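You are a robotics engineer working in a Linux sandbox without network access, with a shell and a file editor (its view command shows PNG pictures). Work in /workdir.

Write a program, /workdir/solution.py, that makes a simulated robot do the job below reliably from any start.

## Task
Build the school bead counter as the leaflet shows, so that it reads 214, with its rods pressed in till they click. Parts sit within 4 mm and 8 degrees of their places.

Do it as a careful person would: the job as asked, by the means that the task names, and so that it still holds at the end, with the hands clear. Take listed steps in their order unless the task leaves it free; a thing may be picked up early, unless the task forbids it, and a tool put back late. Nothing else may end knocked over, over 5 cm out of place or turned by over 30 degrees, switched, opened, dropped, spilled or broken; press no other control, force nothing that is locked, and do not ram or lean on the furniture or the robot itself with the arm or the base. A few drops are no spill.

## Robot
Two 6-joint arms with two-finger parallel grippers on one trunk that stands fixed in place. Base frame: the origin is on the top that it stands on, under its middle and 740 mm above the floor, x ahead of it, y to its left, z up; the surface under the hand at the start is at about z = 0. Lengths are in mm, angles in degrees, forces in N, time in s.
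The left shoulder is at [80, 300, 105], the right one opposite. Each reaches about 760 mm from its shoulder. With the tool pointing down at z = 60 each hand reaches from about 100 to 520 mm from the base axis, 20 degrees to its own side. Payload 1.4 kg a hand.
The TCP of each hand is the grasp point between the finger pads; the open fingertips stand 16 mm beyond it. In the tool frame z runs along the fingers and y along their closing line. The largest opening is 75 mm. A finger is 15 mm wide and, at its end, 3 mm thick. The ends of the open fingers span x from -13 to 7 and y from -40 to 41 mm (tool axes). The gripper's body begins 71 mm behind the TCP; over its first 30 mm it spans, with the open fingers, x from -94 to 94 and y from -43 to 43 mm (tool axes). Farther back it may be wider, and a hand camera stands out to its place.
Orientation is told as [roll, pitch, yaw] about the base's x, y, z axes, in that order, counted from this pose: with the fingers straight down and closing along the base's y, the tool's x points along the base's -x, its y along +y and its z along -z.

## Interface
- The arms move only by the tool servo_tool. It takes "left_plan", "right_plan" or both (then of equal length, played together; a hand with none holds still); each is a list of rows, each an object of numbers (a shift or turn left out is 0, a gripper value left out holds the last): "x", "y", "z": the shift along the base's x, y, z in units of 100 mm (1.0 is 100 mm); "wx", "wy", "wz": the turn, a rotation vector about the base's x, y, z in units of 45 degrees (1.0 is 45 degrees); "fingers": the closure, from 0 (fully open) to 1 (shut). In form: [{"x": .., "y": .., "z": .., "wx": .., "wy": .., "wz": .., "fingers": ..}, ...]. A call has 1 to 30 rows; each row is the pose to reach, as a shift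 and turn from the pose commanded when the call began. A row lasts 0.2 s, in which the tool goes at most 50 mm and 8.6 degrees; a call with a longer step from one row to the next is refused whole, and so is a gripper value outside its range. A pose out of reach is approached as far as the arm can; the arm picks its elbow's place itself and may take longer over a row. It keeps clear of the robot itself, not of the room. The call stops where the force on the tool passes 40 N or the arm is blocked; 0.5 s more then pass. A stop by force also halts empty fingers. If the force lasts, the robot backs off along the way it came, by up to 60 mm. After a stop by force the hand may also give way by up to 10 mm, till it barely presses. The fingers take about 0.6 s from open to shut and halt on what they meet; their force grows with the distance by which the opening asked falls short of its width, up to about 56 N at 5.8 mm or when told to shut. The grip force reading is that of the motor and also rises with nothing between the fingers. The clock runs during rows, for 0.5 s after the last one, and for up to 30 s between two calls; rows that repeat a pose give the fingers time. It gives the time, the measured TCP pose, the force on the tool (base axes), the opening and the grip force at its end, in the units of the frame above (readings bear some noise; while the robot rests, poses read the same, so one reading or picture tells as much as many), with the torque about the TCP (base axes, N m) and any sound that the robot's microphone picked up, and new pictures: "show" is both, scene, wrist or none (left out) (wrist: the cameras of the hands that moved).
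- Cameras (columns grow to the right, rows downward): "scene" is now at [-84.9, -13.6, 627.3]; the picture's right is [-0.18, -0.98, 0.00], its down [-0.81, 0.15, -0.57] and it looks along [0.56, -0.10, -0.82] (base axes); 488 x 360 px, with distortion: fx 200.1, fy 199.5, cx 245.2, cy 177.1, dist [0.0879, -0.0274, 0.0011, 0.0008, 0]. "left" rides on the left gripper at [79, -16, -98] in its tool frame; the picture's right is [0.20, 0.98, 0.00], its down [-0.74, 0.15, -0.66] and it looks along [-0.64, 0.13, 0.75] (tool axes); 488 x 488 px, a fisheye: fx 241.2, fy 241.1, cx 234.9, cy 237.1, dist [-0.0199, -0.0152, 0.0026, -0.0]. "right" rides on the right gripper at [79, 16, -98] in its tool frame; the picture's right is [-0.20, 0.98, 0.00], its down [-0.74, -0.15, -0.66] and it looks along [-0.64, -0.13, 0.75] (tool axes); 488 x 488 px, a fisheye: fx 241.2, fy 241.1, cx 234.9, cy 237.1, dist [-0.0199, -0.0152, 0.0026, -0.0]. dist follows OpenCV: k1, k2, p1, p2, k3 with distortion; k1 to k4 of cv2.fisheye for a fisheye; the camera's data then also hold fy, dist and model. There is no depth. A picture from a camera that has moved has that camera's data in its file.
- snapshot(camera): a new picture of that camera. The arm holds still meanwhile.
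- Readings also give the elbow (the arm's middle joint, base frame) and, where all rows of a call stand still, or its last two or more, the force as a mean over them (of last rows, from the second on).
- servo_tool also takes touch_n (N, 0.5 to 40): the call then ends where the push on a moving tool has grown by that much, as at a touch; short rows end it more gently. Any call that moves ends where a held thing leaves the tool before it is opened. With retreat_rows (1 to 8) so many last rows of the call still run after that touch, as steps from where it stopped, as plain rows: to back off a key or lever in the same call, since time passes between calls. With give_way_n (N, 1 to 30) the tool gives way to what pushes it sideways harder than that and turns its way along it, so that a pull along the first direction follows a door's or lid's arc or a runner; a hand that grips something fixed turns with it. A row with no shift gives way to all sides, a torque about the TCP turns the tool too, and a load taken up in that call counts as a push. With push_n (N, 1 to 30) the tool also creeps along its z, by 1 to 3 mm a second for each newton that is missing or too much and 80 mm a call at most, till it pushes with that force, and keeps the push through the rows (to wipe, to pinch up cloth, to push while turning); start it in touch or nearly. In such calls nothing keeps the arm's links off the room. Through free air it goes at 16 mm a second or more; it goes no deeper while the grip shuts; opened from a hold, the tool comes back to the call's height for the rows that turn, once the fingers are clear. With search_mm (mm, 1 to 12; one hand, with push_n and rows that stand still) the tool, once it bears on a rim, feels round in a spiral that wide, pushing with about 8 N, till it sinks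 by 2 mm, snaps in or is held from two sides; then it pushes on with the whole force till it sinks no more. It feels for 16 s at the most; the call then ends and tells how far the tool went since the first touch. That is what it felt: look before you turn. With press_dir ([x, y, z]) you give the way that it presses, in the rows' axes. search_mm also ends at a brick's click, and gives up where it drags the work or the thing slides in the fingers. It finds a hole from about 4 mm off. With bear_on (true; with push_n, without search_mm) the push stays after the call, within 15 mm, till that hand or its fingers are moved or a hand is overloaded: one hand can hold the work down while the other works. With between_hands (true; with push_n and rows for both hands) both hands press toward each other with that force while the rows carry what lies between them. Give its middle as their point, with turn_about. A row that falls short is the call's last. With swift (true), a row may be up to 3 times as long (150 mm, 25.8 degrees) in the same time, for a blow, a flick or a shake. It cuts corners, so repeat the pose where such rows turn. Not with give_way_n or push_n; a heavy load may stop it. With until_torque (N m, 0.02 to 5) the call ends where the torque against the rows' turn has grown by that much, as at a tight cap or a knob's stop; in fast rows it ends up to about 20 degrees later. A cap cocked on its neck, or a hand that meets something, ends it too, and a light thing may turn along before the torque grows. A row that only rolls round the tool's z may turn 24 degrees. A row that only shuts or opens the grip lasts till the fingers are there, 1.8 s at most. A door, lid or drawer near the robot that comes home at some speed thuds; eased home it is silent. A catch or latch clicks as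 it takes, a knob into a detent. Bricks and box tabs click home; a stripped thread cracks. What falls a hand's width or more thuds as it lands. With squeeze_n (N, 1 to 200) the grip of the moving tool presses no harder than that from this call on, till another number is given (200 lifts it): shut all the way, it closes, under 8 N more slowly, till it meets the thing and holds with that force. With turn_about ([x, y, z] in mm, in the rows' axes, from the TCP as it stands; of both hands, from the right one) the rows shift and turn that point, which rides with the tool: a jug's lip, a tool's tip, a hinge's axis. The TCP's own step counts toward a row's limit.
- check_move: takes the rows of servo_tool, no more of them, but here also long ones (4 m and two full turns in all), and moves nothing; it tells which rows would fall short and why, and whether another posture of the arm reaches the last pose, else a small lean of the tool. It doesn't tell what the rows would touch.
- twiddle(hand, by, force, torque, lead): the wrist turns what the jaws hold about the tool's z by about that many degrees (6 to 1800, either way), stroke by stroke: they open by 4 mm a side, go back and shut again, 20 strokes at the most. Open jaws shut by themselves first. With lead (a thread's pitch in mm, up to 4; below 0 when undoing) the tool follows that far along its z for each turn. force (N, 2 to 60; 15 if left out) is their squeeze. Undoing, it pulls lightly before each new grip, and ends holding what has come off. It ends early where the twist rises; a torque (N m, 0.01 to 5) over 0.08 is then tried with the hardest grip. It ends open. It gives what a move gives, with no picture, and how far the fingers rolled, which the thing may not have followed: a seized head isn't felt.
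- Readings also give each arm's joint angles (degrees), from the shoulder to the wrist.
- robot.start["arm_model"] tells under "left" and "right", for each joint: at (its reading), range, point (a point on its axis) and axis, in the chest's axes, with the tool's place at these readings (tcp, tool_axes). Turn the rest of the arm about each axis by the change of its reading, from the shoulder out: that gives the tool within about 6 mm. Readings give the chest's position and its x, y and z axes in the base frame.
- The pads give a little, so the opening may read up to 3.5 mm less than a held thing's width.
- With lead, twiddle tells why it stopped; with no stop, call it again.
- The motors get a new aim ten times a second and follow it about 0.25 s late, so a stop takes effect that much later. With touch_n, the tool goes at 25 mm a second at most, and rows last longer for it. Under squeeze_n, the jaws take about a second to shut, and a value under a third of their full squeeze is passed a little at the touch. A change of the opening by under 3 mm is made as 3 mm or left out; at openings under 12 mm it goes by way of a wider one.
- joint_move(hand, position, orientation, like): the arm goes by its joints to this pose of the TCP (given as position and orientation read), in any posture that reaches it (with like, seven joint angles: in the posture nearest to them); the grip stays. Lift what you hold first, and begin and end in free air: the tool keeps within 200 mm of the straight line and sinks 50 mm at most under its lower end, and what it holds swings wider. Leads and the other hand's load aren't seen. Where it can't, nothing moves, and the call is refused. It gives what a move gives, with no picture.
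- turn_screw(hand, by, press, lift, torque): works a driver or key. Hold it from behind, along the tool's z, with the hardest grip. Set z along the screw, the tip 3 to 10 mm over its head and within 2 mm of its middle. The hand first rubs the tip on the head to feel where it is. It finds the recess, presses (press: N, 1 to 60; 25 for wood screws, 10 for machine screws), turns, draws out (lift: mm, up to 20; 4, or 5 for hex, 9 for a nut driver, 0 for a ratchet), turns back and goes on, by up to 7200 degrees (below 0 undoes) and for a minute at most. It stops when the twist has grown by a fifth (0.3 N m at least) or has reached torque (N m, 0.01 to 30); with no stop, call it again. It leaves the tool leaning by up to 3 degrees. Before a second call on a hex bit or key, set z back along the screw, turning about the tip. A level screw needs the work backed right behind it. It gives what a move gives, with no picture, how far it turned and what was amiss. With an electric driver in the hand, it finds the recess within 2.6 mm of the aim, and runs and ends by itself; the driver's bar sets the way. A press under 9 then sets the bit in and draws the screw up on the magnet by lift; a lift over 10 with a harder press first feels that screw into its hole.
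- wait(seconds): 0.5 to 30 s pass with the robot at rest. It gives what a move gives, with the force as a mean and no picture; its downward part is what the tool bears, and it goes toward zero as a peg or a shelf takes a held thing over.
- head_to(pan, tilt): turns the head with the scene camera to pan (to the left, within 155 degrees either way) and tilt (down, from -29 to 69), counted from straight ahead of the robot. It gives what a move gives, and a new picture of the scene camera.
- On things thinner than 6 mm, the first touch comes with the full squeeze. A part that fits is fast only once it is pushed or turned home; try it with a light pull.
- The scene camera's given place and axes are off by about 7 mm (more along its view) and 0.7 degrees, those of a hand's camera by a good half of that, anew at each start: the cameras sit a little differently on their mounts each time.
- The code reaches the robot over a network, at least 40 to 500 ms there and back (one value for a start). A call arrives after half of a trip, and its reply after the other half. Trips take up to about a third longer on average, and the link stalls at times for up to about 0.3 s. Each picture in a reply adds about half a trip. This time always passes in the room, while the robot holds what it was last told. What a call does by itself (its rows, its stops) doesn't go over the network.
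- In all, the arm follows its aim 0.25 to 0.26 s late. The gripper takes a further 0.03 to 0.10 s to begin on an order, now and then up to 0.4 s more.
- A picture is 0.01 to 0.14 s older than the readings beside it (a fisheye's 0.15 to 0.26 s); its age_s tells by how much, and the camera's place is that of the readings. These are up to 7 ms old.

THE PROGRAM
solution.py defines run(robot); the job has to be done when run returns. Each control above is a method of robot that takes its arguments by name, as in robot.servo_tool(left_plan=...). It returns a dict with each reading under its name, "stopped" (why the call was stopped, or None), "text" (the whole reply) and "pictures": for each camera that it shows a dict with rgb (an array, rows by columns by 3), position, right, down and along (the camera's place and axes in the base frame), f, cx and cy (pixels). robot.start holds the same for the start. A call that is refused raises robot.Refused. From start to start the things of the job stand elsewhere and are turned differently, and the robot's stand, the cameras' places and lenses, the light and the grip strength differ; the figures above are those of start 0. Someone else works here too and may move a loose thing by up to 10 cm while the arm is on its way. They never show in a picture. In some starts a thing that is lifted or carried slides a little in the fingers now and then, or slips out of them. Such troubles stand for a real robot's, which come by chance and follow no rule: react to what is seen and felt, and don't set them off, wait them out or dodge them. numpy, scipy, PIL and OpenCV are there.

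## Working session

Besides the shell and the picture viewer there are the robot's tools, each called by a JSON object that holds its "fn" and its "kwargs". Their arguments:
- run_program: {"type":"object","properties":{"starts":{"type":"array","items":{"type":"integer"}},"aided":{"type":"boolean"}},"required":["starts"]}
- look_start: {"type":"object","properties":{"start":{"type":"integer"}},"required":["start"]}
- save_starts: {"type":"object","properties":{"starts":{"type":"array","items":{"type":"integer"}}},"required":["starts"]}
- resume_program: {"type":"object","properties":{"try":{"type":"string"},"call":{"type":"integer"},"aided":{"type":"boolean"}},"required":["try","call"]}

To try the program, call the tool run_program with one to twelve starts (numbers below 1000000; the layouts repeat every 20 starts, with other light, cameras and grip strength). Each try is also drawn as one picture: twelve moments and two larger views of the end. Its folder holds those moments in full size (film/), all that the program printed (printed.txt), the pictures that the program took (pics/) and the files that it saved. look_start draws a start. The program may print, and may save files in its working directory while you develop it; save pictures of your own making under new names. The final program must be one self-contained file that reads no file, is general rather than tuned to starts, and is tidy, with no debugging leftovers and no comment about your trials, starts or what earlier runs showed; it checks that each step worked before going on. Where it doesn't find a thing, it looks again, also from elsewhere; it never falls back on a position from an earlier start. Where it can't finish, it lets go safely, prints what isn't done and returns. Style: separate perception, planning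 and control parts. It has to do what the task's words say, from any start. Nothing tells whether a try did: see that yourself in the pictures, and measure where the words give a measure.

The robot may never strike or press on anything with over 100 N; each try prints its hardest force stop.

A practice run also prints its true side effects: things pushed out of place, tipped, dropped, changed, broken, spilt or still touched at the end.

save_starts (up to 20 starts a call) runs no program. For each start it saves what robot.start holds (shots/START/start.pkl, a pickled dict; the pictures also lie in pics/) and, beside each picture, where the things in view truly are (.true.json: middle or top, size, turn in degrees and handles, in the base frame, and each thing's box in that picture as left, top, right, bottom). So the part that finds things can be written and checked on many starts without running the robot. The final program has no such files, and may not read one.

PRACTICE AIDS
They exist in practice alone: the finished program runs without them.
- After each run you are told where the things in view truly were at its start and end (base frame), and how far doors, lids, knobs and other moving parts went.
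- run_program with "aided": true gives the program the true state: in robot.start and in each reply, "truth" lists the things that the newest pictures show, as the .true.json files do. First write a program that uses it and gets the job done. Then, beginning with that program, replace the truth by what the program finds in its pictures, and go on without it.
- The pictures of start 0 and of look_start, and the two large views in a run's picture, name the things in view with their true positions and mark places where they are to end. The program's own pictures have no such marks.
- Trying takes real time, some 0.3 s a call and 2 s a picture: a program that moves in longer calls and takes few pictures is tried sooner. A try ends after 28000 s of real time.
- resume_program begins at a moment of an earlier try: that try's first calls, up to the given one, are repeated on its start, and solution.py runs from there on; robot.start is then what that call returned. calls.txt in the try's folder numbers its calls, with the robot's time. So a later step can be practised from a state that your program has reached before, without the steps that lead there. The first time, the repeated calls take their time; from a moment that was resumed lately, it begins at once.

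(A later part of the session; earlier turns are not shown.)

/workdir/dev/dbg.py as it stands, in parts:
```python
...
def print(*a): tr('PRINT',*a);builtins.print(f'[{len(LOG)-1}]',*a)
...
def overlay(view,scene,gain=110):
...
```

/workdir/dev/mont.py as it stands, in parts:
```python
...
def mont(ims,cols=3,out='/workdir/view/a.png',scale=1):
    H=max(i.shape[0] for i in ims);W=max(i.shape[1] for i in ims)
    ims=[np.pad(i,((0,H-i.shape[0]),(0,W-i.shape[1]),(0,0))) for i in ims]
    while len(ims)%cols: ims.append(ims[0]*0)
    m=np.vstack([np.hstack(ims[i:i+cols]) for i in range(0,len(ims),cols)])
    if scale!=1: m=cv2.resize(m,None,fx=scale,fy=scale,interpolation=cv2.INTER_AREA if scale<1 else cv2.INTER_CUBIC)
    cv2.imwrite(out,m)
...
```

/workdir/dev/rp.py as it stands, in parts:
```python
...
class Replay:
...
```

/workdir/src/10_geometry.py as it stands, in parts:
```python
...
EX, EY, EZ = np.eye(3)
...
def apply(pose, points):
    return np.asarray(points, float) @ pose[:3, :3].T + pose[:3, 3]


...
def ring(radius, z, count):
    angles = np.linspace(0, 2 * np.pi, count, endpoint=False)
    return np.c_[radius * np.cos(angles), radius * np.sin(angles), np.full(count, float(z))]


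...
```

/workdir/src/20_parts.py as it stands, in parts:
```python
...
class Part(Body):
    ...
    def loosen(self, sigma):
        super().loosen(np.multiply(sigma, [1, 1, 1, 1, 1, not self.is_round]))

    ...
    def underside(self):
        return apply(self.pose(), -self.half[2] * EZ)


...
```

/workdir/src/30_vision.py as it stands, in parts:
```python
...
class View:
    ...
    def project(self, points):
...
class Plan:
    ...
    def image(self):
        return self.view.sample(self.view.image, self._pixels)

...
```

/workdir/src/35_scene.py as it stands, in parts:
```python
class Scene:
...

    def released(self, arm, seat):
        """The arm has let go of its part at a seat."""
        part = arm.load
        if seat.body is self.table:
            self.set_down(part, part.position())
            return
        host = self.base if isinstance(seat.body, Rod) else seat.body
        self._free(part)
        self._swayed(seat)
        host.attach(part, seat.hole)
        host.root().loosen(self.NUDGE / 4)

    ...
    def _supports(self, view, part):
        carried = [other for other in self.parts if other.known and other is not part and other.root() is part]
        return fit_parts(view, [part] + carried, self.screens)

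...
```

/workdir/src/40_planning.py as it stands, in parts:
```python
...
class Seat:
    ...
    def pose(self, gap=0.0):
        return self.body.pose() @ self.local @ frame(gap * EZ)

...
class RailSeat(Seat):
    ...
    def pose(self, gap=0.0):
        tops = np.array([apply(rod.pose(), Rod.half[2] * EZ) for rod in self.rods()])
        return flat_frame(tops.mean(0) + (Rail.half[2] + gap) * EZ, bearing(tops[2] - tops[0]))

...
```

```bash
cd /workdir; sed -n 20,120p runs/013_start43/trace.txt | cut -c1-260
```

```text
[23 53s] look r*99 B99 bt92 rt99/H99 RL99 R99 R96 Y85 G99 G94 G98 | B [243.5 -39.3  15. ] e[9.5 7.7 0. ] | r [180.7 -40.1 157. ] e[10.7  8.9  1. ] held [-0.   0.1 -0.2 -0.1 -0.   0. ] sense 9.0
[26 56s] look r*99 B98 bt94 rt99/H99 RL97 R99 R96 Y87 G96 G92 G91 | B [244.1 -39.3  15. ] e[10.1  7.7  0. ] | r [182.8 -36.4 122.7] e[10.8  8.6  0.7] held [ 0.1  0.1 -0.1 -0.   0.1  0. ] sense 9.0
[28 59s] look r*92 B99 bt95 rt99/H99 RL99 R99 R96 Y86 G96 G94 G99 | B [244.2 -39.3  15. ] e[10.2  7.7  0. ] | r [182.3 -37.6 109. ] e[10.3  8.4 -0. ] held [ 0.8  0.2  0.2 -0.1  0.6  0. ] sense 9.0
[32 65s] push 0 rest [-1.3 -1.2  5.7] F [-0.5  0.4  3.5] w 8.6
[32 65s] entered [ 0.7  0.6 -7.3]
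[33 67s] HEARD snap STOP None
[33 67s] push 17.0 rest [-0.7 -0.2 -1.2] F [-0.2 -0.6 13.9] w 8.6
[37 71s] look B99/r92 bt91 rt99/H99 RL99 R98 R96 Y81 G99 G89 G95 | r [184.  -37.4  85. ] e[10.   7.6 -0. ] seat [ 0.5  0.6 -0.  -0.4  0.4  0. ] sense 9.0
[37 71s] == pressing in a rod
[38 71s] chosen Grip r [ 272. -272.  126.] L13 d-4 m19 75.5 [10.0] rejected 0
[38 71s] PICK rod r [ 272. -272.  126.] L13 d-4 m19 o 34
[41 78s] look B99 rt97/H99/r92/r81 RL96 | rt [ 233.4 -274.5    6.5] e[ 9.4  8.5 -8.5] sense 9.0
[43 81s] look B99 rt99/H98/r98/r88 RL87 | rt [ 233.4 -273.8    6.5] e[ 9.4  9.2 -8.5] sense 9.0
[46 85s] grasped 8.6 [ 8.3  0.  44.5] [-13.1   0.  -55.8]
[47 85s] chosen Stance r [243. -41. 150.] L13 d3 m15 26.3 None rejected 0
[50 91s] look r*99 B98/r89 bt94 rt99/H99 RL99 R94 R90 Y80 G99 G90 G94 | B [244.1 -38.9  15. ] e[10.1  8.1  0. ] | r [243.4 -39.6 160.6] e[11.4  8.4 -0.4] held [ 0.2 -0.1  0.2  0.   0.2 -0. ] sense 9.0
[52 94s] look r*99 B99/r89 bt93 R92 R90 Y80 G96 G94 G98 | B [244.2 -38.8  15. ] e[10.2  8.2  0. ] | r [242.6 -37.9 122.2] e[11.6  9.1 -0.8] held [ 0.1 -0.   0.2  0.1  0.3 -0. ] sense 9.0
[55 97s] look r*96 B99/r88 bt94 R92 R88 Y79 G94 G93 G98 | B [244.2 -38.6  15. ] e[10.2  8.4  0. ] | r [245.2 -39.5 110.1] e[11.2  9.5 -0.9] held [ 0.1  0.   0.3  0.1  0.3 -0. ] sense 9.0
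[62 104s] unsettled [-0.5  0.6 -0.2] 0.3 F [ 0.5  0.6 -0.1]
[63 106s] push 0 rest [ 0.1 -1.2  4.5] F [-0.3  0.2  2.6] w 8.6
[63 106s] entered [-1.  -0.1 -8.4]
[64 108s] HEARD snap STOP None
[64 108s] push 17.0 rest [-0.3 -1.1 -1.4] F [-0.3 -0.9 15.6] w 8.6
[68 112s] look B99/r91/r88 bt91 R88 R88 Y76 G99 G94 G94 | r [244.6 -38.9  85. ] e[10.6  9.1  0. ] seat [-0.1  0.5  0.  -0.3 -0.1  0. ] sense 9.0
[68 112s] == pressing in a rod
[69 112s] chosen Grip r [ 275. -325.  125.] L13 d-5 m20 75.3 [10.0] rejected 0
[69 112s] PICK rod r [ 275. -325.  125.] L13 d-5 m20 o 34
[72 120s] look B99 rt99/H99/r88 RL97 | rt [ 233.4 -273.2    6.5] e[ 9.4  8.8 -8.5] sense 9.0
[74 123s] look rt99/H99/r90 RL98 | rt [ 233.4 -273.2    6.5] e[ 9.4  8.8 -8.5] sense 9.0
[76 126s] grasped 8.6 [ 7.5  0.  44.2] [-12.7  -0.  -55.9]
[77 126s] chosen Stance r [302. -43. 150.] L13 d-4 m12 26.2 None rejected 0
[80 132s] look r*78 r*96 B95/r89/r87 bt93 R96 R98 Y65 G99 G99 G94 | B [244.1 -38.4  15. ] e[10.1  8.6  0. ] | r [308.7 -40.3 154.2] e[ 12.7   8.7 -10.8] held [ 2.7 -0.4  9.6  0.1 -2.7 -0. ] sense 9.0
[82 134s] look r*88 B95/r85/r93 bt91 rt99 R99 R98 Y70 G99 G96 G94 | B [243.8 -38.4  15. ] e[9.8 8.6 0. ] | r [305.  -40.7 125.3] e[11.   8.3 -9.7] held [ 2.2 -0.4  8.9  0.1 -2.2 -0. ] sense 9.0
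[85 137s] look r*92 B97/r88/r93 bt90 rt99 R98 R99 Y70 G99 G94 G94 | B [243.7 -38.2  15. ] e[9.7 8.8 0. ] | r [303.6 -41.4 109.3] e[11.6  8.6 -8.7] held [ 1.9 -0.3  8.6 -0.  -1.9  0. ] sense 9.0
[92 145s] unsettled [ 0.3  0.3 -0.9] 0.2 F [ 0.5 -0.6 -0.1]
[93 147s] push 0 rest [-1.1 -0.5  3.6] F [0.6 1.1 2.5] w 8.6
[93 147s] entered [ 0.5  0.3 -9.4]
[94 149s] push 17.0 rest [-2.3 -1.1  9.2] F [ 0.   0.1 19.8] w 8.6
[95 151s] push 25.0 rest [-3.1 -2.5  5.2] F [-0.2 -1.1 24.9] w 8.6
[96 152s] push 33.0 rest [-0.9 -0.6  3.3] F [-0.4 -0.4 29.3] w 8.6
[98 155s] look r*99 B96/r91/r85 bt90 R99 R98 Y74 G96 G96 G98 | B [243.6 -37.8  15. ] e[9.6 9.2 0. ] | r [308.  -38.4  95.2] e[14.  11.6 -9.8] held [ 1.7 -0.9  8.5  0.5 -1.3 -0.1] | r [308.  -38.4  95.2] e[14.  11.6 -9.8] held [ 1.7 -0.9  8.5  0.5 -1.3 -0.1] se
[98 155s] PRINT pressing in a rod: the rod hasn't clicked
[101 158s] chosen Stance r [303. -42. 158.] L11 d26 m7 20.0 None rejected 0
[103 162s] look r*91 B98/r90/r94 bt91 R99 R98 Y70 G90 G96 | B [243.5 -38.1  15. ] e[9.5 8.9 0. ] | r [307.8 -37.  152.8] e[ 12.8  13.  -10.2] held [ 2.2 -0.8  9.1  0.8 -1.8 -0.2] sense 9.0
[106 165s] look r*93 B96/r86/r90 bt85 R99 R98 Y70 G94 G91 G96 | B [243.6 -37.9  15. ] e[9.6 9.1 0. ] | r [302.8 -40.9 121.8] e[ 12.8  12.1 -11.2] held [ 2.1 -0.8  9.2  0.8 -1.3 -0.2] sense 9.0
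[109 168s] look r*99 B94/r91/r94 bt82 R99 R98 Y74 G94 G96 G99 | B [243.7 -37.8  15. ] e[9.7 9.2 0. ] | r [303.5 -39.2 110.5] e[ 12.5  12.8 -10.5] held [ 2.1 -0.7  9.4  0.8 -1.  -0.1] sense 9.0
[111 172s] push 0 rest [-0.7 -0.5  2.2] F [-0.8  0.3  2.3] w 8.6
[111 172s] entered [  0.5   0.4 -10.8]
[112 174s] push 17.0 rest [-2.1 -2.1  8.3] F [-0.8  0.3 19.5] w 8.6
[113 176s] push 25.0 rest [-2.3 -2.4  5. ] F [-1.6  0.1 24.2] w 8.6
[114 177s] push 33.0 rest [-2.6 -3.2  3. ] F [-0.7 -0.4 30.2] w 8.6
[116 180s] look r*98 B99/r90/r96 bt78 R96 R96 Y74 G92 G93 G99 | B [243.4 -37.3  15. ] e[9.4 9.7 0. ] | r [302.6 -41.   93.8] e[ 12.6  14.  -11.2] held [ 1.9 -0.7 10.   0.7 -1.  -0.1] | r [302.6 -41.   93.8] e[ 12.6  14.  -11.2] held [ 1.9 -0.7 10.   0.7 -1.  -
[116 180s] PRINT pressing in a rod: the rod hasn't clicked
[119 183s] chosen Stance r [301. -40. 160.] L12 d-34 m7 19.6 None rejected 0
[121 188s] look r*82 r*82 B97/r85 bt99 rt99/H99 RL99 R99 G99 G99 | B [243.3 -37.9  15. ] e[9.3 9.1 0. ] | r [305.6 -35.6 154.5] e[ 15.6  10.4 -10.5] held [ 1.7 -0.5 10.1  0.5 -0.9 -0.1] sense 9.0
[123 190s] look r*80 r*87 B99/r94/r81 bt99 rt99/H99 RL99 R99 G99 G99 | B [243.5 -37.9  15. ] e[9.5 9.1 0. ] | r [302.7 -40.9 124.7] e[ 14.7   9.1 -11.3] held [ 1.8 -0.5 10.3  0.7 -0.8 -0.1] sense 9.0
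[126 194s] look r*83 r*86 B99/r94 bt99 rt99/H97 RL99 G99 G99 | B [243.6 -37.9  15. ] e[9.6 9.1 0. ] | r [304.4 -41.2 109.8] e[ 14.4   9.8 -11.2] held [ 1.9 -0.4 10.4  0.8 -1.  -0.1] sense 9.0
[133 201s] unsettled [-0.7 -0.5 -2.4] 0.5 F [-1.   0.  -0.6]
[134 203s] push 0 rest [-0.3  0.6  1.5] F [0.9 1.4 1.5] w 8.6
[134 203s] entered [ -0.1  -0.7 -11.5]
[135 205s] push 17.0 rest [-1.9 -0.9  8. ] F [ 0.4 -1.1 20.3] w 8.6
[136 207s] push 25.0 rest [-3.  -2.   4.9] F [-0.4 -1.1 24.8] w 8.6
[137 208s] push 33.0 rest [-3.3 -1.7  2.6] F [-0.7 -0.7 29.8] w 8.6
[139 211s] look r*96 B96/r88 bt99 rt99/H99 RL99 G99 G99 | B [243.6 -37.5  15. ] e[9.6 9.5 0. ] | r [303.1 -40.3  94.3] e[ 14.1  10.7 -10.7] held [ 2.1 -0.4  9.9  0.8 -0.9 -0.1] | r [303.1 -40.3  94.3] e[ 14.1  10.7 -10.7] held [ 2.1 -0.4  9.9  0.8 -0.9 -0.1] s
[139 211s] PRINT pressing in a rod: the rod hasn't clicked
[142 214s] chosen Stance r [302. -41. 160.] L12 d-4 m9 17.3 None rejected 0
[144 218s] look r*88 B94/r85/r87 bt93 R98 R96 Y70 G99 G99 G94 | B [243.9 -38.   15. ] e[9.9 9.  0. ] | r [304.9 -39.9 153.1] e[ 14.9  11.1 -10.9] held [ 2.6 -0.7 10.2  1.  -0.7 -0.2] sense 9.0
[146 220s] look r*87 B92/r92/r89 bt93 R99 R98 Y73 G99 G96 G94 | B [243.8 -37.7  15. ] e[9.8 9.3 0. ] | r [303.7 -39.2 124.6] e[ 14.7  11.8 -11.4] held [ 2.3 -0.9 10.1  0.9 -0.3 -0.2] sense 9.0
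[149 223s] look r*92 B95/r86/r90 bt97 R98 R99 Y73 G99 G94 G93 | B [243.7 -37.9  15. ] e[9.7 9.1 0. ] | r [304.2 -38.7 110.3] e[ 14.2  11.3 -10.7] held [ 1.8 -0.9  9.8  1.  -0.3 -0.2] sense 9.0
[152 228s] push 0 rest [-0.4 -0.8  2.2] F [0.2 0.8 1.6] w 8.6
[152 228s] entered [ -0.1   0.  -10.8]
[153 230s] push 17.0 rest [-2.  -2.3  8.2] F [-0.2 -0.9 20.3] w 8.6
[154 232s] push 25.0 rest [-2.1 -2.3  5.1] F [-0.4 -0.9 23. ] w 8.6
[155 233s] push 33.0 rest [-2.8 -3.1  3.3] F [-0.5 -0.9 31. ] w 8.6
[157 236s] look r*92 B99/r91/r92 bt88 R98 R98 Y74 G94 G99 G98 | B [243.4 -37.3  15. ] e[9.4 9.7 0. ] | r [303.3 -41.1  94.6] e[ 14.3  12.9 -10.4] held [ 1.7 -1.   9.6  0.9 -0.2 -0.2] | r [303.3 -41.1  94.6] e[ 14.3  12.9 -10.4] held [ 1.7 -1.   9.6  0.9 -0.2 -
[157 236s] PRINT pressing in a rod: the rod hasn't clicked
[160 240s] chosen Stance r [301. -40. 159.] L13 d-50 m6 16.0 None rejected 0
[162 243s] look r*86 B95/r76/r99 bt99 rt99/H99 RL96 G99 G99 | B [243.8 -38.   15. ] e[9.8 9.  0. ] | r [307.  -33.6 149.4] e[ 16.    9.4 -10.6] held [ 1.9 -0.5  9.8  0.5 -0.  -0.1] sense 9.0
[164 246s] look r*74 r*78 B91/r69/r99 bt99 rt99/H88 RL99 G97 | B [243.8 -37.8  15. ] e[9.8 9.2 0. ] | r [303.1 -41.6 125.4] e[ 15.1   8.4 -10.6] held [ 1.7 -0.5  9.8  0.6 -0.1 -0.1] sense 9.0
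[166 248s] look r*75 r*72 B95/r97/r97 rt99/H90 RL99 G99 | B [243.8 -37.7  15. ] e[9.8 9.3 0. ] | r [303.7 -40.6 109.6] e[ 15.7   8.4 -10.4] held [ 1.7 -0.5  9.9  0.7 -0.1 -0.1] sense 9.0
[171 254s] push 0 rest [-0.3  0.6  2.3] F [1.1 1.  1. ] w 8.6
[171 254s] entered [ -0.5  -0.6 -10.6]
[172 257s] push 17.0 rest [-2.6 -0.6  8.6] F [ 1.3 -1.2 20.5] w 8.6
[173 258s] push 25.0 rest [-3.1 -1.1  3.8] F [ 0.  -1.3 24.7] w 8.6
[174 260s] push 33.0 rest [-3.7 -1.2  3.6] F [-0.8 -2.2 30.7] w 8.6
[176 262s] look r*78 r*98 B99/r95/r99 rt99/H99 RL99 G99 | B [243.9 -37.5  15. ] e[9.9 9.5 0. ] | r [301.3 -39.4  93.6] e[ 13.3   8.6 -11.4] held [ 3.8 -0.7 10.4  1.2  6.5 -0.1] | r [301.3 -39.4  93.6] e[ 13.3   8.6 -11.4] held [ 3.8 -0.7 10.4  1.2  6.5 -0.1] s
[176 262s] PRINT pressing in a rod: the rod hasn't clicked
[179 266s] chosen Stance r [304. -47. 160.] L19 d42 m11 20.8 None rejected 0
[182 272s] look r*99 B99/r91/r96 bt87 R96 Y84 G96 G99 | B [244.1 -37.5  15. ] e[10.1  9.5  0. ] | r [303.3 -39.  146.7] e[ 11.3  14.  -17.3] held [ 5.5 -0.3 15.9  0.9  1.6 -0.1] sense 9.0
[184 274s] look r*99 B98/r92/r95 bt94 R98 R92 Y81 G93 G99 | B [244.2 -37.7  15. ] e[10.2  9.3  0. ] | r [303.6 -40.7 125.8] e[ 11.6  12.3 -17.2] held [ 5.8 -0.3 15.2  0.8  2.3 -0.1] sense 9.0
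[188 279s] look r*96 B99/r90/r95 bt83 R96 R92 Y84 G94 G93 G99 | B [244.2 -37.5  15. ] e[10.2  9.5  0. ] | r [304.5 -39.2 110.5] e[ 11.5  12.8 -16.5] held [ 5.2 -0.4 14.4  0.8  2.4 -0.1] sense 9.0
[194 286s] push 0 rest [-0.1 -1.  -1.8] F [-0.1 -0.2 -0.4] w 8.6
[194 286s] entered [  0.4   1.8 -14.8]
[195 288s] push 17.0 rest [-0.5 -1.1  0.6] F [-0.3  0.1 17.2] w 8.6
[196 290s] push 25.0 rest [-0.7 -1.2 -0.1] F [-0.2  0.  23.1] w 8.6
[197 292s] push 33.0 rest [-1.9 -2.1 -4.6] F [-0.9  0.  28.7] w 8.6
[199 294s] look r*95 B99/r92/r94 bt70 R94 R93 Y88 G92 G99 G99 | B [244.1 -37.1  15. ] e[10.1  9.9  0. ] | r [304.4 -40.7  85.8] e[ 11.4  14.3 -19.2] held [ 5.  -0.6 17.7  0.8  2.  -0.1] | r [304.4 -40.7  85.8] e[ 11.4  14.3 -19.2] held [ 5.  -0.6 17.7  0.8  2.
[203 299s] look B90/r56/r91/r95 bt88 R96 Y60 G93 G99 | r [305.  -39.9  85. ] e[71.   7.1  0. ] seat [-1.  -0.2  0.   0.2 -0.7  0. ] sense 9.0
[203 299s] == threading a red bead
[204 299s] chosen Grip r [192. 157.  23.] L25 d-29 m43 75.0 [10.0] rejected 0
[204 299s] PICK red bead r [192. 157.  23.] L25 d-29 m43 o 50
```

```bash
cd /workdir; cat dev/mont.py; cat dev/z1.py; cat dev/rp.py; python3 dev/mont.py a 2 0.8 runs/013_start43/o050.jpg runs/013_start43/o080.jpg runs/013_start43/o085.jpg runs/013_start43/o098.jpg
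```

```text
import sys,cv2,glob,numpy as np,os
def mont(ims,cols=3,out='/workdir/view/a.png',scale=1):
    H=max(i.shape[0] for i in ims);W=max(i.shape[1] for i in ims)
    ims=[np.pad(i,((0,H-i.shape[0]),(0,W-i.shape[1]),(0,0))) for i in ims]
    while len(ims)%cols: ims.append(ims[0]*0)
    m=np.vstack([np.hstack(ims[i:i+cols]) for i in range(0,len(ims),cols)])
    if scale!=1: m=cv2.resize(m,None,fx=scale,fy=scale,interpolation=cv2.INTER_AREA if scale<1 else cv2.INTER_CUBIC)
    cv2.imwrite(out,m)
def load(f):
    im=cv2.imread(f);cv2.putText(im,os.path.basename(f)[:-4],(2,14),0,.5,(0,255,255),1);return im
if __name__=='__main__':
    mont([load(f) for f in sys.argv[4:]],int(sys.argv[2]),'/workdir/view/'+sys.argv[1]+'.png',float(sys.argv[3]))
from rp import *
ims=[]
for run,calls in [a.split(':') for a in sys.argv[1:]]:
    calls=list(map(int,calls.split(',')));rp=Replay(run)
    for name,i,args,r in rp:
        if i>max(calls): break
        if i in calls and name=='observe':
            print(rp.line(i,args));p=rp.view.camera.parent.load;sc=6
            im=overlay(rp.view,[p],rp.sc.screens,sc,170);u=(rp.view.project(p.position())*sc).astype(int)
            ims.append(im[u[1]-200:u[1]+200,u[0]-250:u[0]+250])
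mont(ims,3)
# replays the scene-level events of a run with the present perception code
from L import *
TN={'base':'bead counter base','rod':'wooden counter rod','rail':'blue top rail','bead tray':'white bead tray','rod tray':'white rod tray'}
def short(p): return p.colour[0].upper() if isinstance(p,Bead) else {'base':'B','rod':'r','rail':'RL','bead tray':'bt','rod tray':'rt','rod holder':'H'}.get(p.name,'f')
FITS=[];_fp=fit_parts
def fit_parts(view,parts,*a):
    S=_fp(view,parts,*a)
    if S: FITS.append('/'.join(f'{short(p)}{"*" if isinstance(p.parent,Arm) else ""}{"" if S[p]>=p.least_support else "!"}{min(99,100*S[p]):.0f}' for p in parts if p in S))
    return S
import L as _L;_L.fit_parts=fit_parts
class Replay:
    def __init__(s,run):
        s.R=R=glob.glob('/workdir/runs/'+run)[0];s.L=L=pickle.load(open(R+'/log.pkl','rb'));s.E=pickle.load(open(R+'/events.pkl','rb'))
        s.PNG=dict(zip([i for i,l in enumerate(L) if i and l[2].get('pictures')],[f for f in sorted(glob.glob(R+'/pics/*.png'),key=lambda f:int(os.path.basename(f).split('_')[0])) if '/000_' not in f]))
        class F: start=L[0][2]
        s.w=Worker(F);s.sc=s.w.scene;s.H={h.side:h for h in s.w.hands};s.view=None;s.vi=None
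    def picture(s,i,c):
        p=s.L[i][2]['pictures'][c];return p if i==0 else dict(p,rgb=cv2.imread(s.PNG[i])[...,::-1])
    def dec(s,x):
        k=x[0]
        if k=='view':
            if s.vi!=x[1:3]:
                h=s.H.get(x[1]);s.vi=x[1:3]
                if h: h.arm.opening=x[3]
                s.view=View(s.picture(x[2],x[1]),h.camera,h.fingers) if h else View(s.picture(x[2],'scene'),s.w.head)
            return s.view
        if k=='arm': return s.H[x[1]].arm
        if k=='part': return s.sc.parts[x[1]]
        if k=='seat': return RailSeat(s.sc.base) if x[1]=='RailSeat' else Seat(s.sc.table if x[2]<0 else s.sc.parts[x[2]],*x[3:])
        if k=='tuple': return tuple(s.dec(y) for y in x[1])
        return x[1]
    def true_of(s,p):
        T=s.L[s.vi[1]][2].get('truth') or [];T=T.get('things',T) if isinstance(T,dict) else T
        c=[np.array(t['centre'],float) for t in T if t['name']==TN.get(p.name,p.name)]
        return min(c,key=lambda c:np.linalg.norm(c-p.position())) if c else None
    def err(s,p):
        t=s.true_of(p);return None if t is None else p.position()-t
    def __iter__(s):
        for name,i,a,k in s.E:
            if name=='moved': s.H[a].arm.moved_to(k);continue
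            args=[s.dec(x) for x in a];FITS.clear();s.before=(name,i,args)
            if getattr(s,'stop',None)==i and name=='observe': return
            r=getattr(s.sc,name)(*args,**k)
            yield name,i,args,r
    def line(s,i,args):
        out=f'[{i}] '+' '.join(FITS)
        for p in list(args[1] if len(args)>1 else [])+[p for p in s.sc.parts if isinstance(p.parent,Arm)]:
            out+=f' | {short(p)} e{s.err(p)}'+(f' {s.sc.belief.mean[p.block]}' if p.parent is not None else '')
        return out
np.set_printoptions(precision=1)
if __name__=='__main__':
    rp=Replay(sys.argv[1]);a,b=map(int,sys.argv[2:4]);ims=[]
    for name,i,args,r in rp:
        if i>b: break
        if i>=a and name=='observe':
            print(rp.line(i,args))
            if str(i) in sys.argv[4:]: cv2.imwrite(f'/tmp/r{i}.jpg',overlay(rp.view,[p for p in rp.sc.parts if p.known],rp.sc.screens,2))
        elif i>=a: print(f'[{i}]',name)
```

View /workdir/view/a.png

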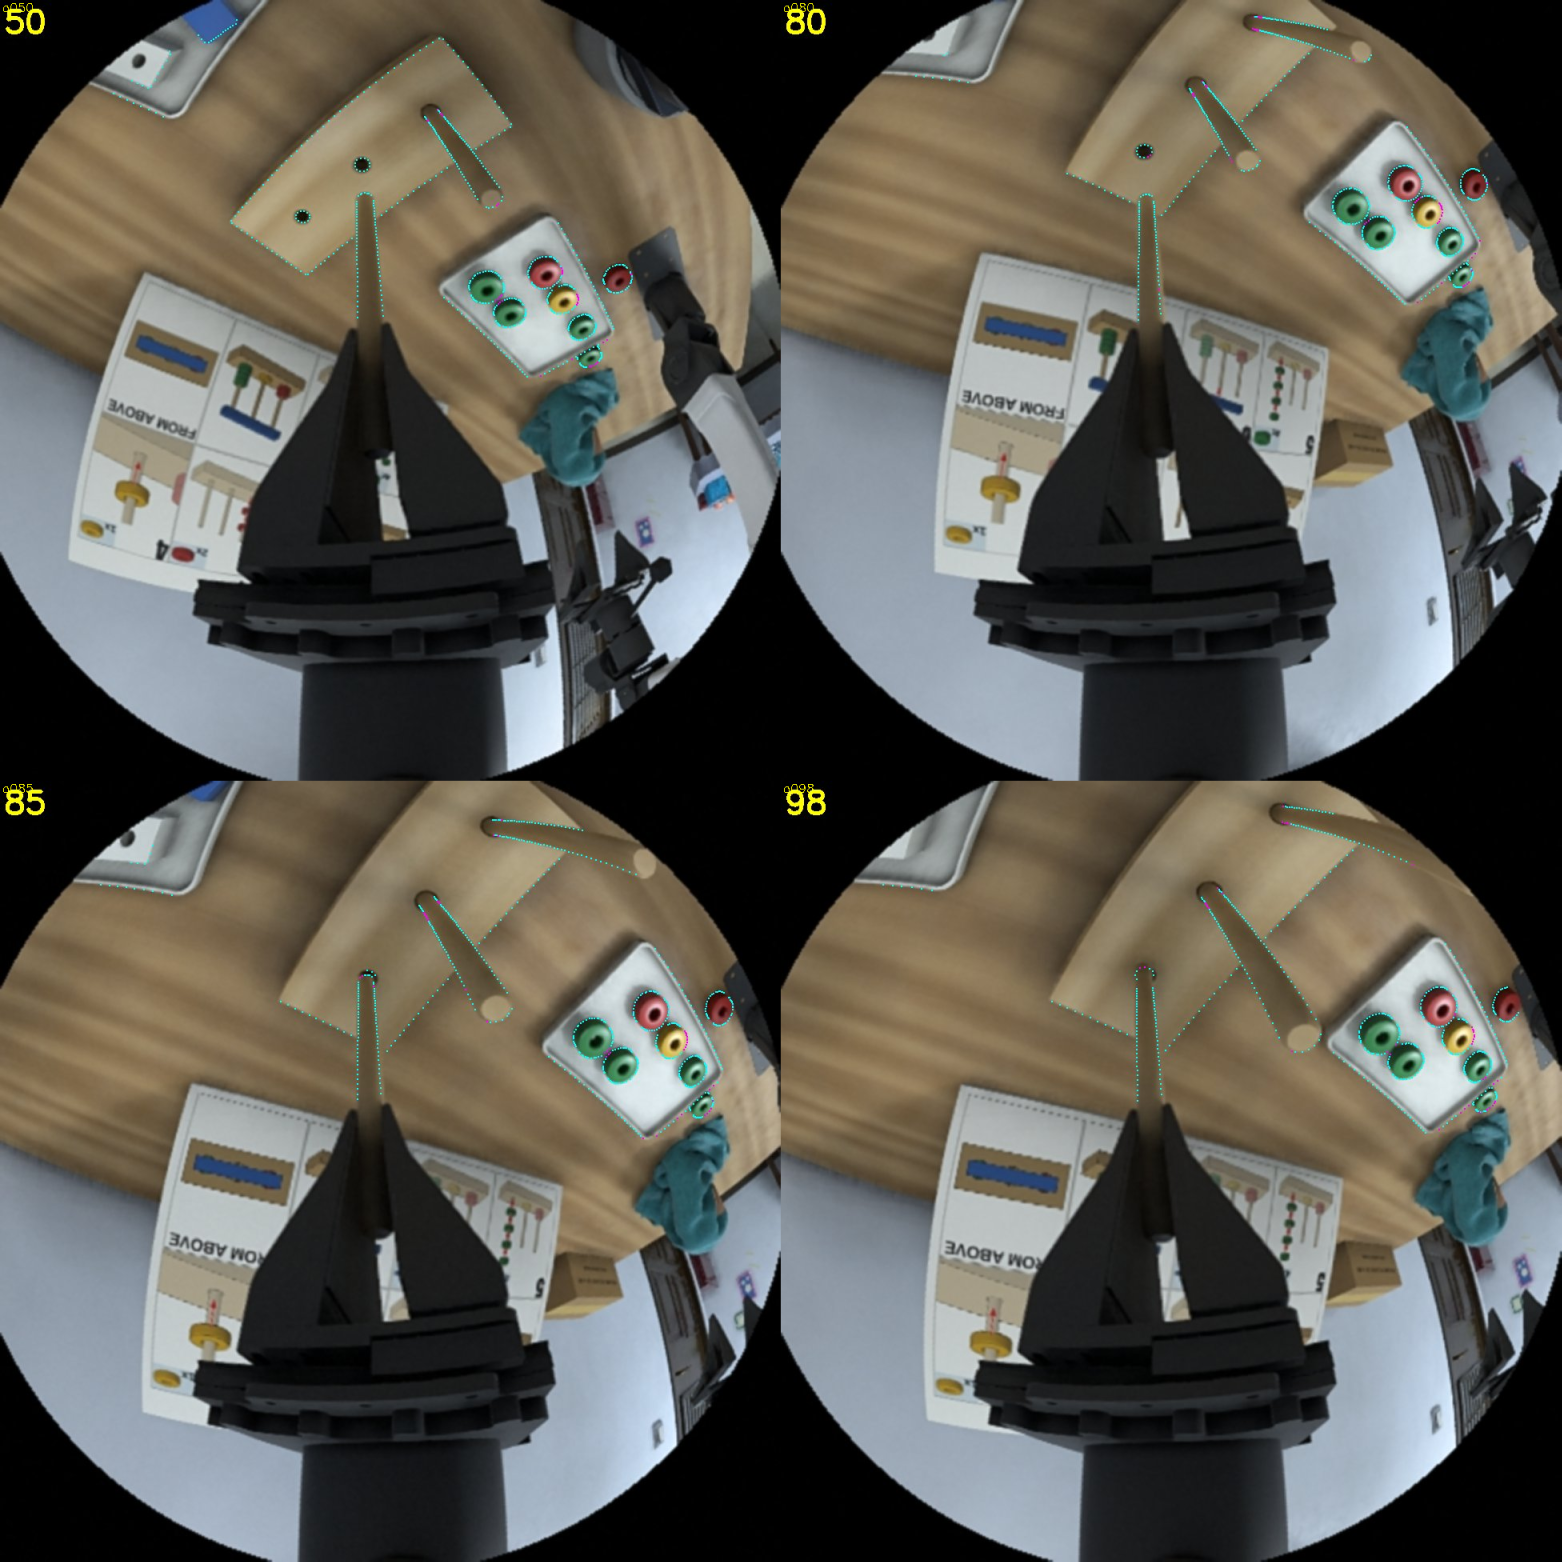

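```bash
cd /workdir; cat dev/scan.py; python3 dev/scan.py 013 | cut -c1-250 | head -70; cat dev/L.py
```

```text
import re,sys,glob,numpy as np
num=lambda s:np.array(s.split(),float)
for f in sorted(glob.glob(f'/workdir/runs/{sys.argv[1]}*/trace.txt')):
    out=[]
    for l in open(f):
        m=re.search(r'\| B \[(.*?)\] e\[(.*?)\] \| (\w+) \[(.*?)\] e\[(.*?)\] held \[(.*?)\]',l)
        if m:
            rel=num(m[5])-num(m[2]);h=num(m[6])
            if np.abs(h[:3]).max()>2 or np.abs(h[3:]).max()>1.8 or np.hypot(*rel[:2])>2.8: out.append(f"{l.split()[0][1:]}:{m[3]} rel{rel.round(1)} h{h}")
    print(f.split('/')[-2],len(out),*out[:4],sep='\n   ' if out else ' ')
013_start16 0
013_start19 0
013_start21 0
013_start22
   1
   82:r rel[ 2.3  1.9 -0.2] h[ 0.7 -0.   0.5 -0.3 -0.3  0.1]
013_start23
   2
   359:RL rel[ 1.1 -0.4  1.1] h[-0.5  0.4 -2.1  0.5 -0.1  0.1]
   361:RL rel[ 0.6 -0.3  0.7] h[-0.5  0.4 -2.3  0.6 -0.1  0. ]
013_start24 0
013_start25 0
013_start29 0
013_start36 0
013_start39
   108
   52:r rel[-1.6 -3.8 -1.3] h[ 4.4  0.2  0.9  0.  -4.4 -0. ]
   54:r rel[-2.  -4.   0.7] h[ 5.   0.5  0.6  0.1 -4.6 -0. ]
   56:r rel[-3.  -4.3  0.2] h[ 5.8  0.6  0.   0.2 -4.8 -0. ]
   69:r rel[-3.4 -4.5 -0.2] h[ 6.   0.8 -0.4  0.2 -5.1 -0. ]
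013_start43
   24
   80:r rel[  2.6   0.1 -10.8] h[ 2.7 -0.4  9.6  0.1 -2.7 -0. ]
   82:r rel[ 1.2 -0.3 -9.7] h[ 2.2 -0.4  8.9  0.1 -2.2 -0. ]
   85:r rel[ 1.9 -0.2 -8.7] h[ 1.9 -0.3  8.6 -0.  -1.9  0. ]
   98:r rel[ 4.4  2.4 -9.8] h[ 1.7 -0.9  8.5  0.5 -1.3 -0.1]
013_start6 0
import glob,json,sys,pickle,time,os
for _f in sorted(glob.glob('/workdir/src/*.py')): exec(compile(open(_f).read(),_f,'exec'))
from mont import mont
np.set_printoptions(precision=2,suppress=True,linewidth=200)
def loadlog(n): return pickle.load(open(glob.glob(f'/workdir/runs/{n:03d}_*/log.pkl')[0],'rb'))
def start(i): return pickle.load(open(f'/workdir/shots/{i}/start.pkl','rb'))
def truth(i): return json.load(open(f'/workdir/shots/{i}/pics/000_scene.true.json'))['things']
def rpose(rep,h):
    r,p,y=rep[h+'_orientation'];return frame(rep[h+'_position'],rotation(EZ*y)@rotation(EY*p)@rotation(EX*r)@TOOL_DOWN)
def overlay(view,parts,solids=lambda p:((),()),sc=1,gain=110):
    im=np.clip(view.image[...,::-1]*gain*[.75,1,1.16],0,255).astype(np.uint8)
    im=cv2.resize(im,None,fx=sc,fy=sc,interpolation=cv2.INTER_CUBIC)
    for p in parts:
        o=Outline(view,p,*solids(p))
        if len(o.local)==0: continue
        pl,me=o.edges(3.);good=((np.abs(pl)<1)&(me>.25)).any(1)
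        for u,g in zip(o.start,good):
            x,y=np.round((u+.5)*sc-.5).astype(int)
            if 0<=x<im.shape[1] and 0<=y<im.shape[0]: im[y:y+1+(sc>1),x:x+1+(sc>1)]=(255,255,0) if g else (255,0,255)
    return im
```

```bash
cd /workdir; for r in 008 009 010 011 012; do python3 dev/scan.py $r | cut -c1-150; done | grep -v " 0$" | head -120
```

```text
008_start0
   1
   268:RL rel[ 1.2 -0.5  1. ] h[-2.3 -0.  -0.7  0.3  0.3  0.3]
008_start14
   48
   43:r rel[-2.1 -2.5 -1.7] h[ 1.   0.2  1.1 -0.2  0.6  0. ]
   152:Y rel[ 5.8  2.  -6. ] h[-3.6  0.4  8.4  0.1  7.3 -0. ]
   154:Y rel[ 5.3  1.3 -2.3] h[-2.7  0.3  3.4  0.  -3.3 -0. ]
   156:Y rel[ 6.6  1.5 -7.2] h[-3.3  0.4  7.9  0.1  7.  -0. ]
009_start10
   2
   252:RL rel[ 2.1  0.5 -1.3] h[-0.5  0.2 -1.5 -0.1 -2.4 -0.1]
   255:RL rel[ 1.6  0.  -0.6] h[-0.5  0.2 -1.6 -0.1 -2.3 -0. ]
009_start12
   64
   28:r rel[-2.1 -1.8  0.7] h[ 2.6  0.3  2.6 -0.1  1.2  0. ]
   257:G rel[ 2.9  0.9 -0.4] h[ 1.7 -0.1  0.8 -0.   0.1  0. ]
   281:RL rel[ 6.6  2.3 -1.7] h[-1.7 -0.3 -1.7  0.6  1.   0.3]
   283:RL rel[ 6.1  1.7 -0.4] h[-1.3 -0.1 -2.6  0.3  1.   0.4]
009_start3
   64
   136:R rel[ 1.7  1.3 -0. ] h[-0.6  0.2  1.9  0.2 15.5 -0.1]
   138:R rel[ 0.3 -0.2  1.2] h[ 0.5  0.   0.5  0.1 13.9 -0.1]
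   141:R rel[0.9 0.1 0.6] h[ 0.4  0.1  0.5  0.1 15.1 -0.1]
   271:G rel[ 1.3 -3.6  0.7] h[-0.3  0.1 -0.3 -0.  -0.1  0. ]
009_start4
   3
   131:R rel[ 2.3  1.9 -2.8] h[ 0.  -0.1 -0.2 -0.   0.1  0. ]
   252:G rel[-0.1  1.1  0.9] h[-3.5  0.  -4.3  0.  -0.5 -0. ]
   255:G rel[-0.5  1.   1. ] h[-3.5  0.1 -4.5  0.  -1.1 -0. ]
009_start6
   2
   21:r rel[ 0.4 -3.7  0.6] h[-0.3  0.2  0.5 -0.1 -0.   0. ]
   23:r rel[-0.7 -2.8  1.3] h[-0.   0.2  0.6  0.1  0.1 -0. ]
009_start7
   6
   119:R rel[ 3.5 -0.2 -1.9] h[-0.5 -0.  -0.5 -0.   0.5  0. ]
   124:R rel[ 3.5  0.1 -2.6] h[-0.4 -0.1 -0.5 -0.   0.4  0. ]
   145:R rel[ 3.5  0.  -2.8] h[-1.1  0.  -0.9  0.   0.4 -0. ]
   169:Y rel[ 3.7  0.2 -1.7] h[ 0.5 -0.1  0.2 -0.  -0.1  0. ]
009_start8
   3
   135:R rel[ 3.1  0.7 -2.9] h[-0.1 -0.1 -0.7 -0.  -0.3  0. ]
   284:RL rel[ 2.8 -0.9  0.6] h[-0.5  0.1 -0.1  0.1  0.1  0.2]
   288:RL rel[ 2.9 -1.   1.2] h[-0.5  0.  -0.2  0.1  0.3  0.3]
011_start3
   45
   188:Y rel[ 2.8  1.7 -4.2] h[-0.9 -0.1  3.6 -0.1  7.4  0. ]
   191:Y rel[ 3.7  2.5 -4. ] h[-1.2 -0.2  4.3 -0.2  7.4  0.1]
   193:Y rel[ 3.7  3.  -3.8] h[-1.3 -0.3  4.7 -0.2  7.2  0.1]
   195:Y rel[ 4.4  3.5 -4.6] h[-1.5 -0.4  5.  -0.3  7.1  0.1]
012_start12
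   9
   147:R rel[ 2.9  1.4 -0.7] h[-0.3 -0.1 -0.6 -0.1 -0.2  0. ]
   177:Y rel[ 2.2 -2.3 -2.7] h[ 0.1 -0.1  2.6 -0.1  6.3  0. ]
   182:Y rel[ 1.6 -3.7 -2.4] h[-0.1  0.   2.9  0.   5.9 -0. ]
   184:Y rel[ 0.7 -4.  -2.9] h[-0.2  0.1  3.   0.1  5.7 -0.1]
012_start14
   9
   169:R rel[ 3.4  1.5 -1.5] h[ 0.4  0.  -0.2 -0.  -0.4  0. ]
   171:R rel[ 3.2  1.1 -1.4] h[ 0.5  0.  -0.4 -0.1 -0.2  0. ]
   173:R rel[ 2.7  0.8 -0.9] h[ 0.6  0.1 -0.5 -0.1 -0.1  0. ]
   196:R rel[ 3.3  0.6 -0.5] h[ 0.8  0.1  1.  -0.  -0.   0. ]
012_start16
   4
   195:Y rel[ 3.   2.  -4.1] h[-0.7 -0.1  3.9 -0.1  7.3  0. ]
   198:Y rel[ 3.5  2.7 -3.7] h[-0.9 -0.2  4.2 -0.1  6.9  0. ]
   200:Y rel[ 3.3  2.8 -4. ] h[-1.1 -0.3  4.5 -0.2  6.8  0.1]
   202:Y rel[ 4.   2.8 -4.4] h[-1.2 -0.4  4.6 -0.2  6.9  0.1]
012_start17
   4
   141:R rel[ 2.3  2.  -0.7] h[ 0.7 -0.1 -0.1 -0.1 -0.1  0. ]
   255:G rel[ 3.3  1.  -2.5] h[ 0.4 -0.1 -0.9 -0.1 -1.2  0. ]
   257:G rel[ 3.   1.1 -2.3] h[ 0.5 -0.2 -1.2 -0.1 -1.4  0. ]
   308:RL rel[2.2 1.8 0. ] h[-1.9  0.8 -0.2  0.5  0.2  0.2]
012_start18
   3
   332:RL rel[ 2.9 -0.7  1.7] h[-1.2  0.4 -0.8  0.1  0.6  0.1]
   334:RL rel[ 3.1 -1.1  2.2] h[-1.6  0.4 -1.   0.1  0.8  0.2]
   337:RL rel[ 3.4 -1.2  2. ] h[-2.   0.4 -1.2  0.2  1.   0.2]
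012_start19
   3
   28:r rel[ 0.7 -1.3 -3.5] h[ 0.8  0.2  4.1 -0.   0.1  0. ]
   32:r rel[ 0.9 -0.8 -4.5] h[ 0.3  0.2  4.2  0.1 -0.5 -0. ]
   172:R rel[ 0.4 -0.4 -0.8] h[-0.7  0.2  1.3 -0.   4.   0. ]
012_start20
   18
   139:R rel[2.8 0.7 0. ] h[-0.4  0.1 -0.5  0.1 -0.3 -0. ]
   201:Y rel[ 4.6  1.3 -3. ] h[ 0.2 -0.3  3.4 -0.1  5.8  0. ]
   204:Y rel[ 6.3  1.1 -4.1] h[-0.5 -0.2  5.7 -0.1  7.2  0.1]
   206:Y rel[ 7.3  0.6 -4.2] h[-0.8 -0.2  6.3 -0.2  6.7  0.1]
012_start27
   3
   168:Y rel[ 2.7  0.5 -2.4] h[ 0.6 -0.2  1.6 -0.   4.4  0. ]
   170:Y rel[ 4.   0.4 -3.8] h[ 0.2 -0.4  3.4 -0.1  7.5  0. ]
   172:Y rel[ 4.3  0.7 -3.5] h[ 0.3 -0.4  3.7 -0.1  8.1  0. ]
012_start6
   1
   137:R rel[ 4.   0.2 -5.3] h[-0.2 -0.2  4.6 -0.1  7.9  0. ]
012_start9
   19
   180:Y rel[ 3.6  1.8 -4.6] h[-0.4 -0.1  4.  -0.1  7.4  0.1]
   185:Y rel[ 3.6  1.3 -4.2] h[-0.3 -0.1  4.3 -0.1  7.6  0. ]
   187:Y rel[ 3.8  1.3 -4.4] h[-0.4 -0.3  4.3 -0.2  7.7  0.1]
   189:Y rel[ 3.7  0.7 -3.5] h[-0.5 -0.4  4.5 -0.2  7.5  0.1]
```

```bash
cd /workdir/dev; cat > z5.py <<'EOF'
from rp import *
ims=[]
for run,calls in [a.split(':') for a in sys.argv[1:]]:
  for call in map(int,calls.split(',')):
    rp=Replay(run);rp.stop=call
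    for name,i,args,r in rp: pass
    view=rp.before[2][0];p=view.camera.parent.load;sc=5
    a=view.project(p.underside());b=view.project(apply(p.pose(),75*EZ))
    def crop(gain):
        im=overlay(view,[p,view.fingers],rp.sc.screens,sc,gain)
        for q in view.project(apply(p.pose(),ring(4.6,75,24))):
            x,y=np.round((q+.5)*sc-.5).astype(int);im[y:y+2,x:x+2]=(0,255,255)
        return im[int(a[1]*sc)-60:int(a[1]*sc)+940,int(a[0]*sc)-110:int(a[0]*sc)+150]
    ims.append(crop(200))
    p.loosen(0.3*p.HELD_SIGMA);print(call,rp.sc._supports(view,p),rp.sc.belief.mean[p.block],rp.sc.belief.mean[p.swell],np.sqrt(np.diag(rp.sc.belief.cov))[p.block])
    ims.append(crop(200))
mont(ims,len(ims))
EOF
python3 z5.py 013_start39:23,52 013_start43:80
```

```text
23 {<L.Rod object at 0x7fa36435e5d0>: np.float64(0.9436619718309859)} [ 0.  -0.1  0.  -0.3 -0.4  0.1] [-0.3] [0.5 0.2 1.5 0.2 0.5 0. ]
52 {<L.Rod object at 0x7fa3643b2c40>: np.float64(0.7464788732394366)} [-0.1  0.1 -0.1 -0.1 -0.1  0. ] [-0.4] [0.5 0.2 1.5 0.2 0.5 0. ]
80 {<L.Rod object at 0x7fa3643f29c0>: np.float64(0.7777777777777778)} [ 0.8 -0.4  0.5  0.1  0.3 -0. ] [-0.6] [0.5 0.2 1.5 0.2 0.4 0. ]
```

View /workdir/view/a.png

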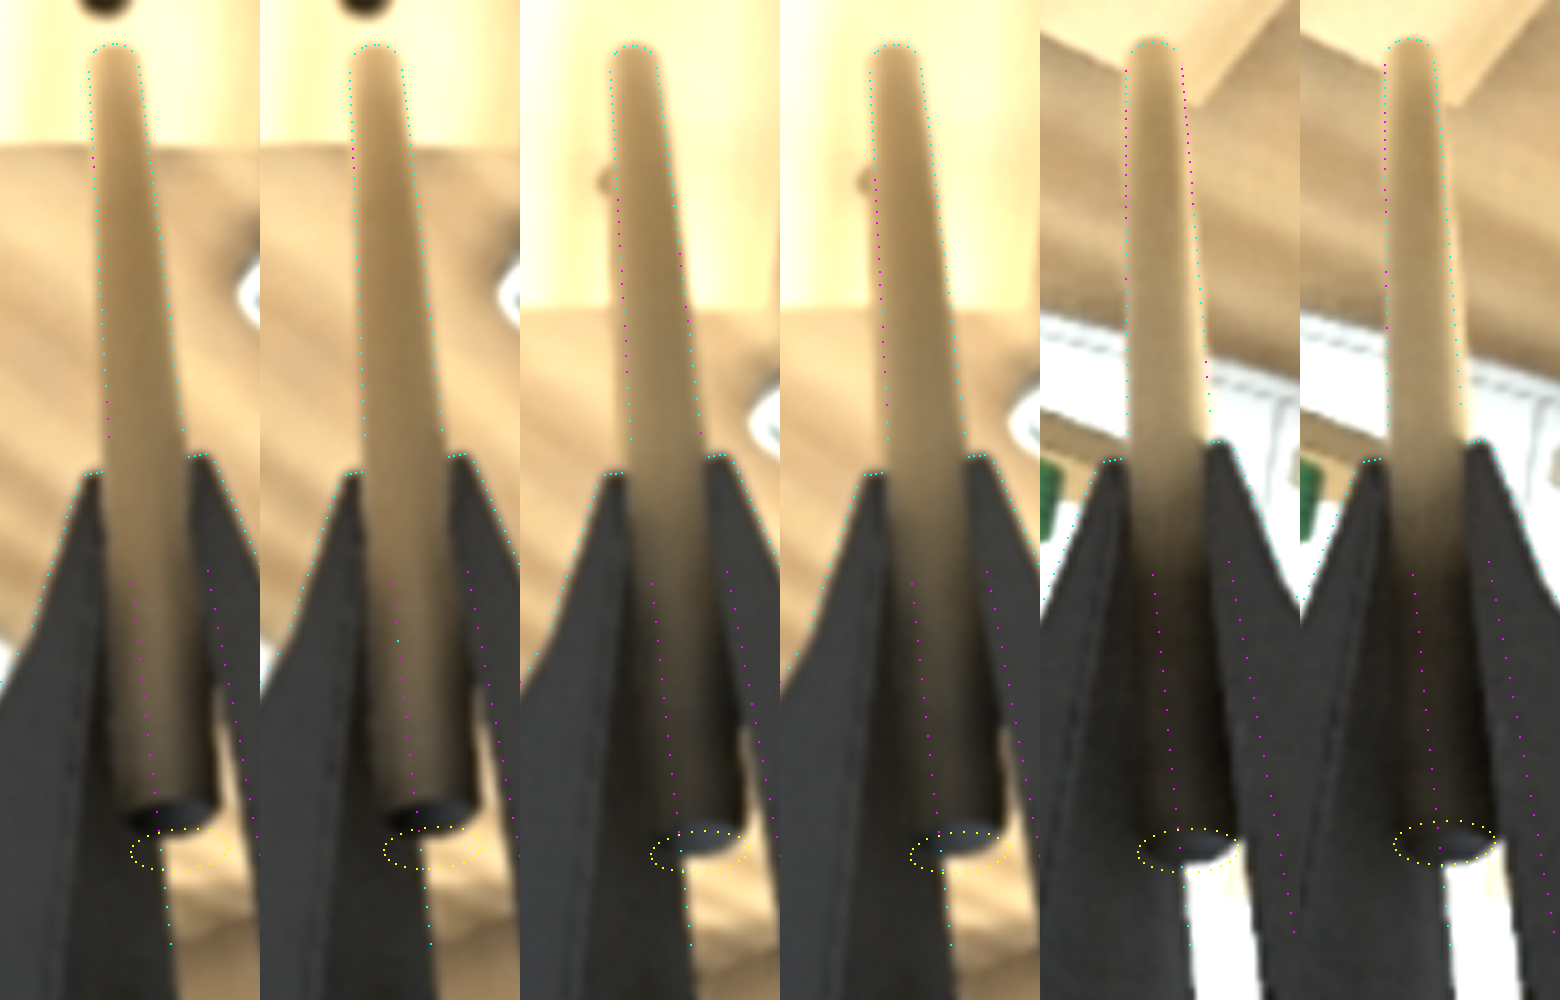

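```bash
cd /workdir/dev; cat > z6.py <<'EOF'
from rp import *
import re
from multiprocessing import Pool
def job(run):
    out=[];rp=Replay(run);n=0;last=None
    for name,i,args,r in rp:
        if name=='released' and sum(x is not None for x in rp.sc.base.rods)==2: break
        if i>75: break
        if name=='observe':
            view=args[0];p=view.camera.parent.load
            if isinstance(p,Rod) and p is not last:
                last=p;sc=5;b=view.project(apply(p.pose(),75*EZ))
                im=np.clip(np.sqrt(np.maximum(view.image[...,::-1],0))*200*[.85,1,1.1],0,255).astype(np.uint8)
                im=cv2.resize(im,None,fx=sc,fy=sc,interpolation=cv2.INTER_CUBIC)
                m=cv2.resize(view.open,None,fx=sc,fy=sc,interpolation=cv2.INTER_NEAREST)>.99
                e=m&~(cv2.erode(m.astype(np.uint8),np.ones((3,3)))>0);im[e]=(0,0,255)
                for q in view.project(apply(p.pose(),ring(4.6,75,16))):
                    x,y=np.round((q+.5)*sc-.5).astype(int);im[y:y+2,x:x+2]=(0,255,255)
                c=im[int(b[1]*sc)-100:int(b[1]*sc)+80,int(b[0]*sc)-90:int(b[0]*sc)+90].copy();cv2.putText(c,run[2:].replace('start','')+f':{i}',(2,12),0,.45,(0,255,0),1);out.append(c)
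    return out
runs=[os.path.basename(r) for r in sorted(glob.glob('/workdir/runs/01[23]_*'))]
with Pool(2) as P: ims=sum(P.map(job,runs),[])
mont(ims,8)
EOF
time OMP_NUM_THREADS=1 python3 z6.py
```

```text
real	3m54.205s
user	7m39.603s
sys	0m1.702s
```

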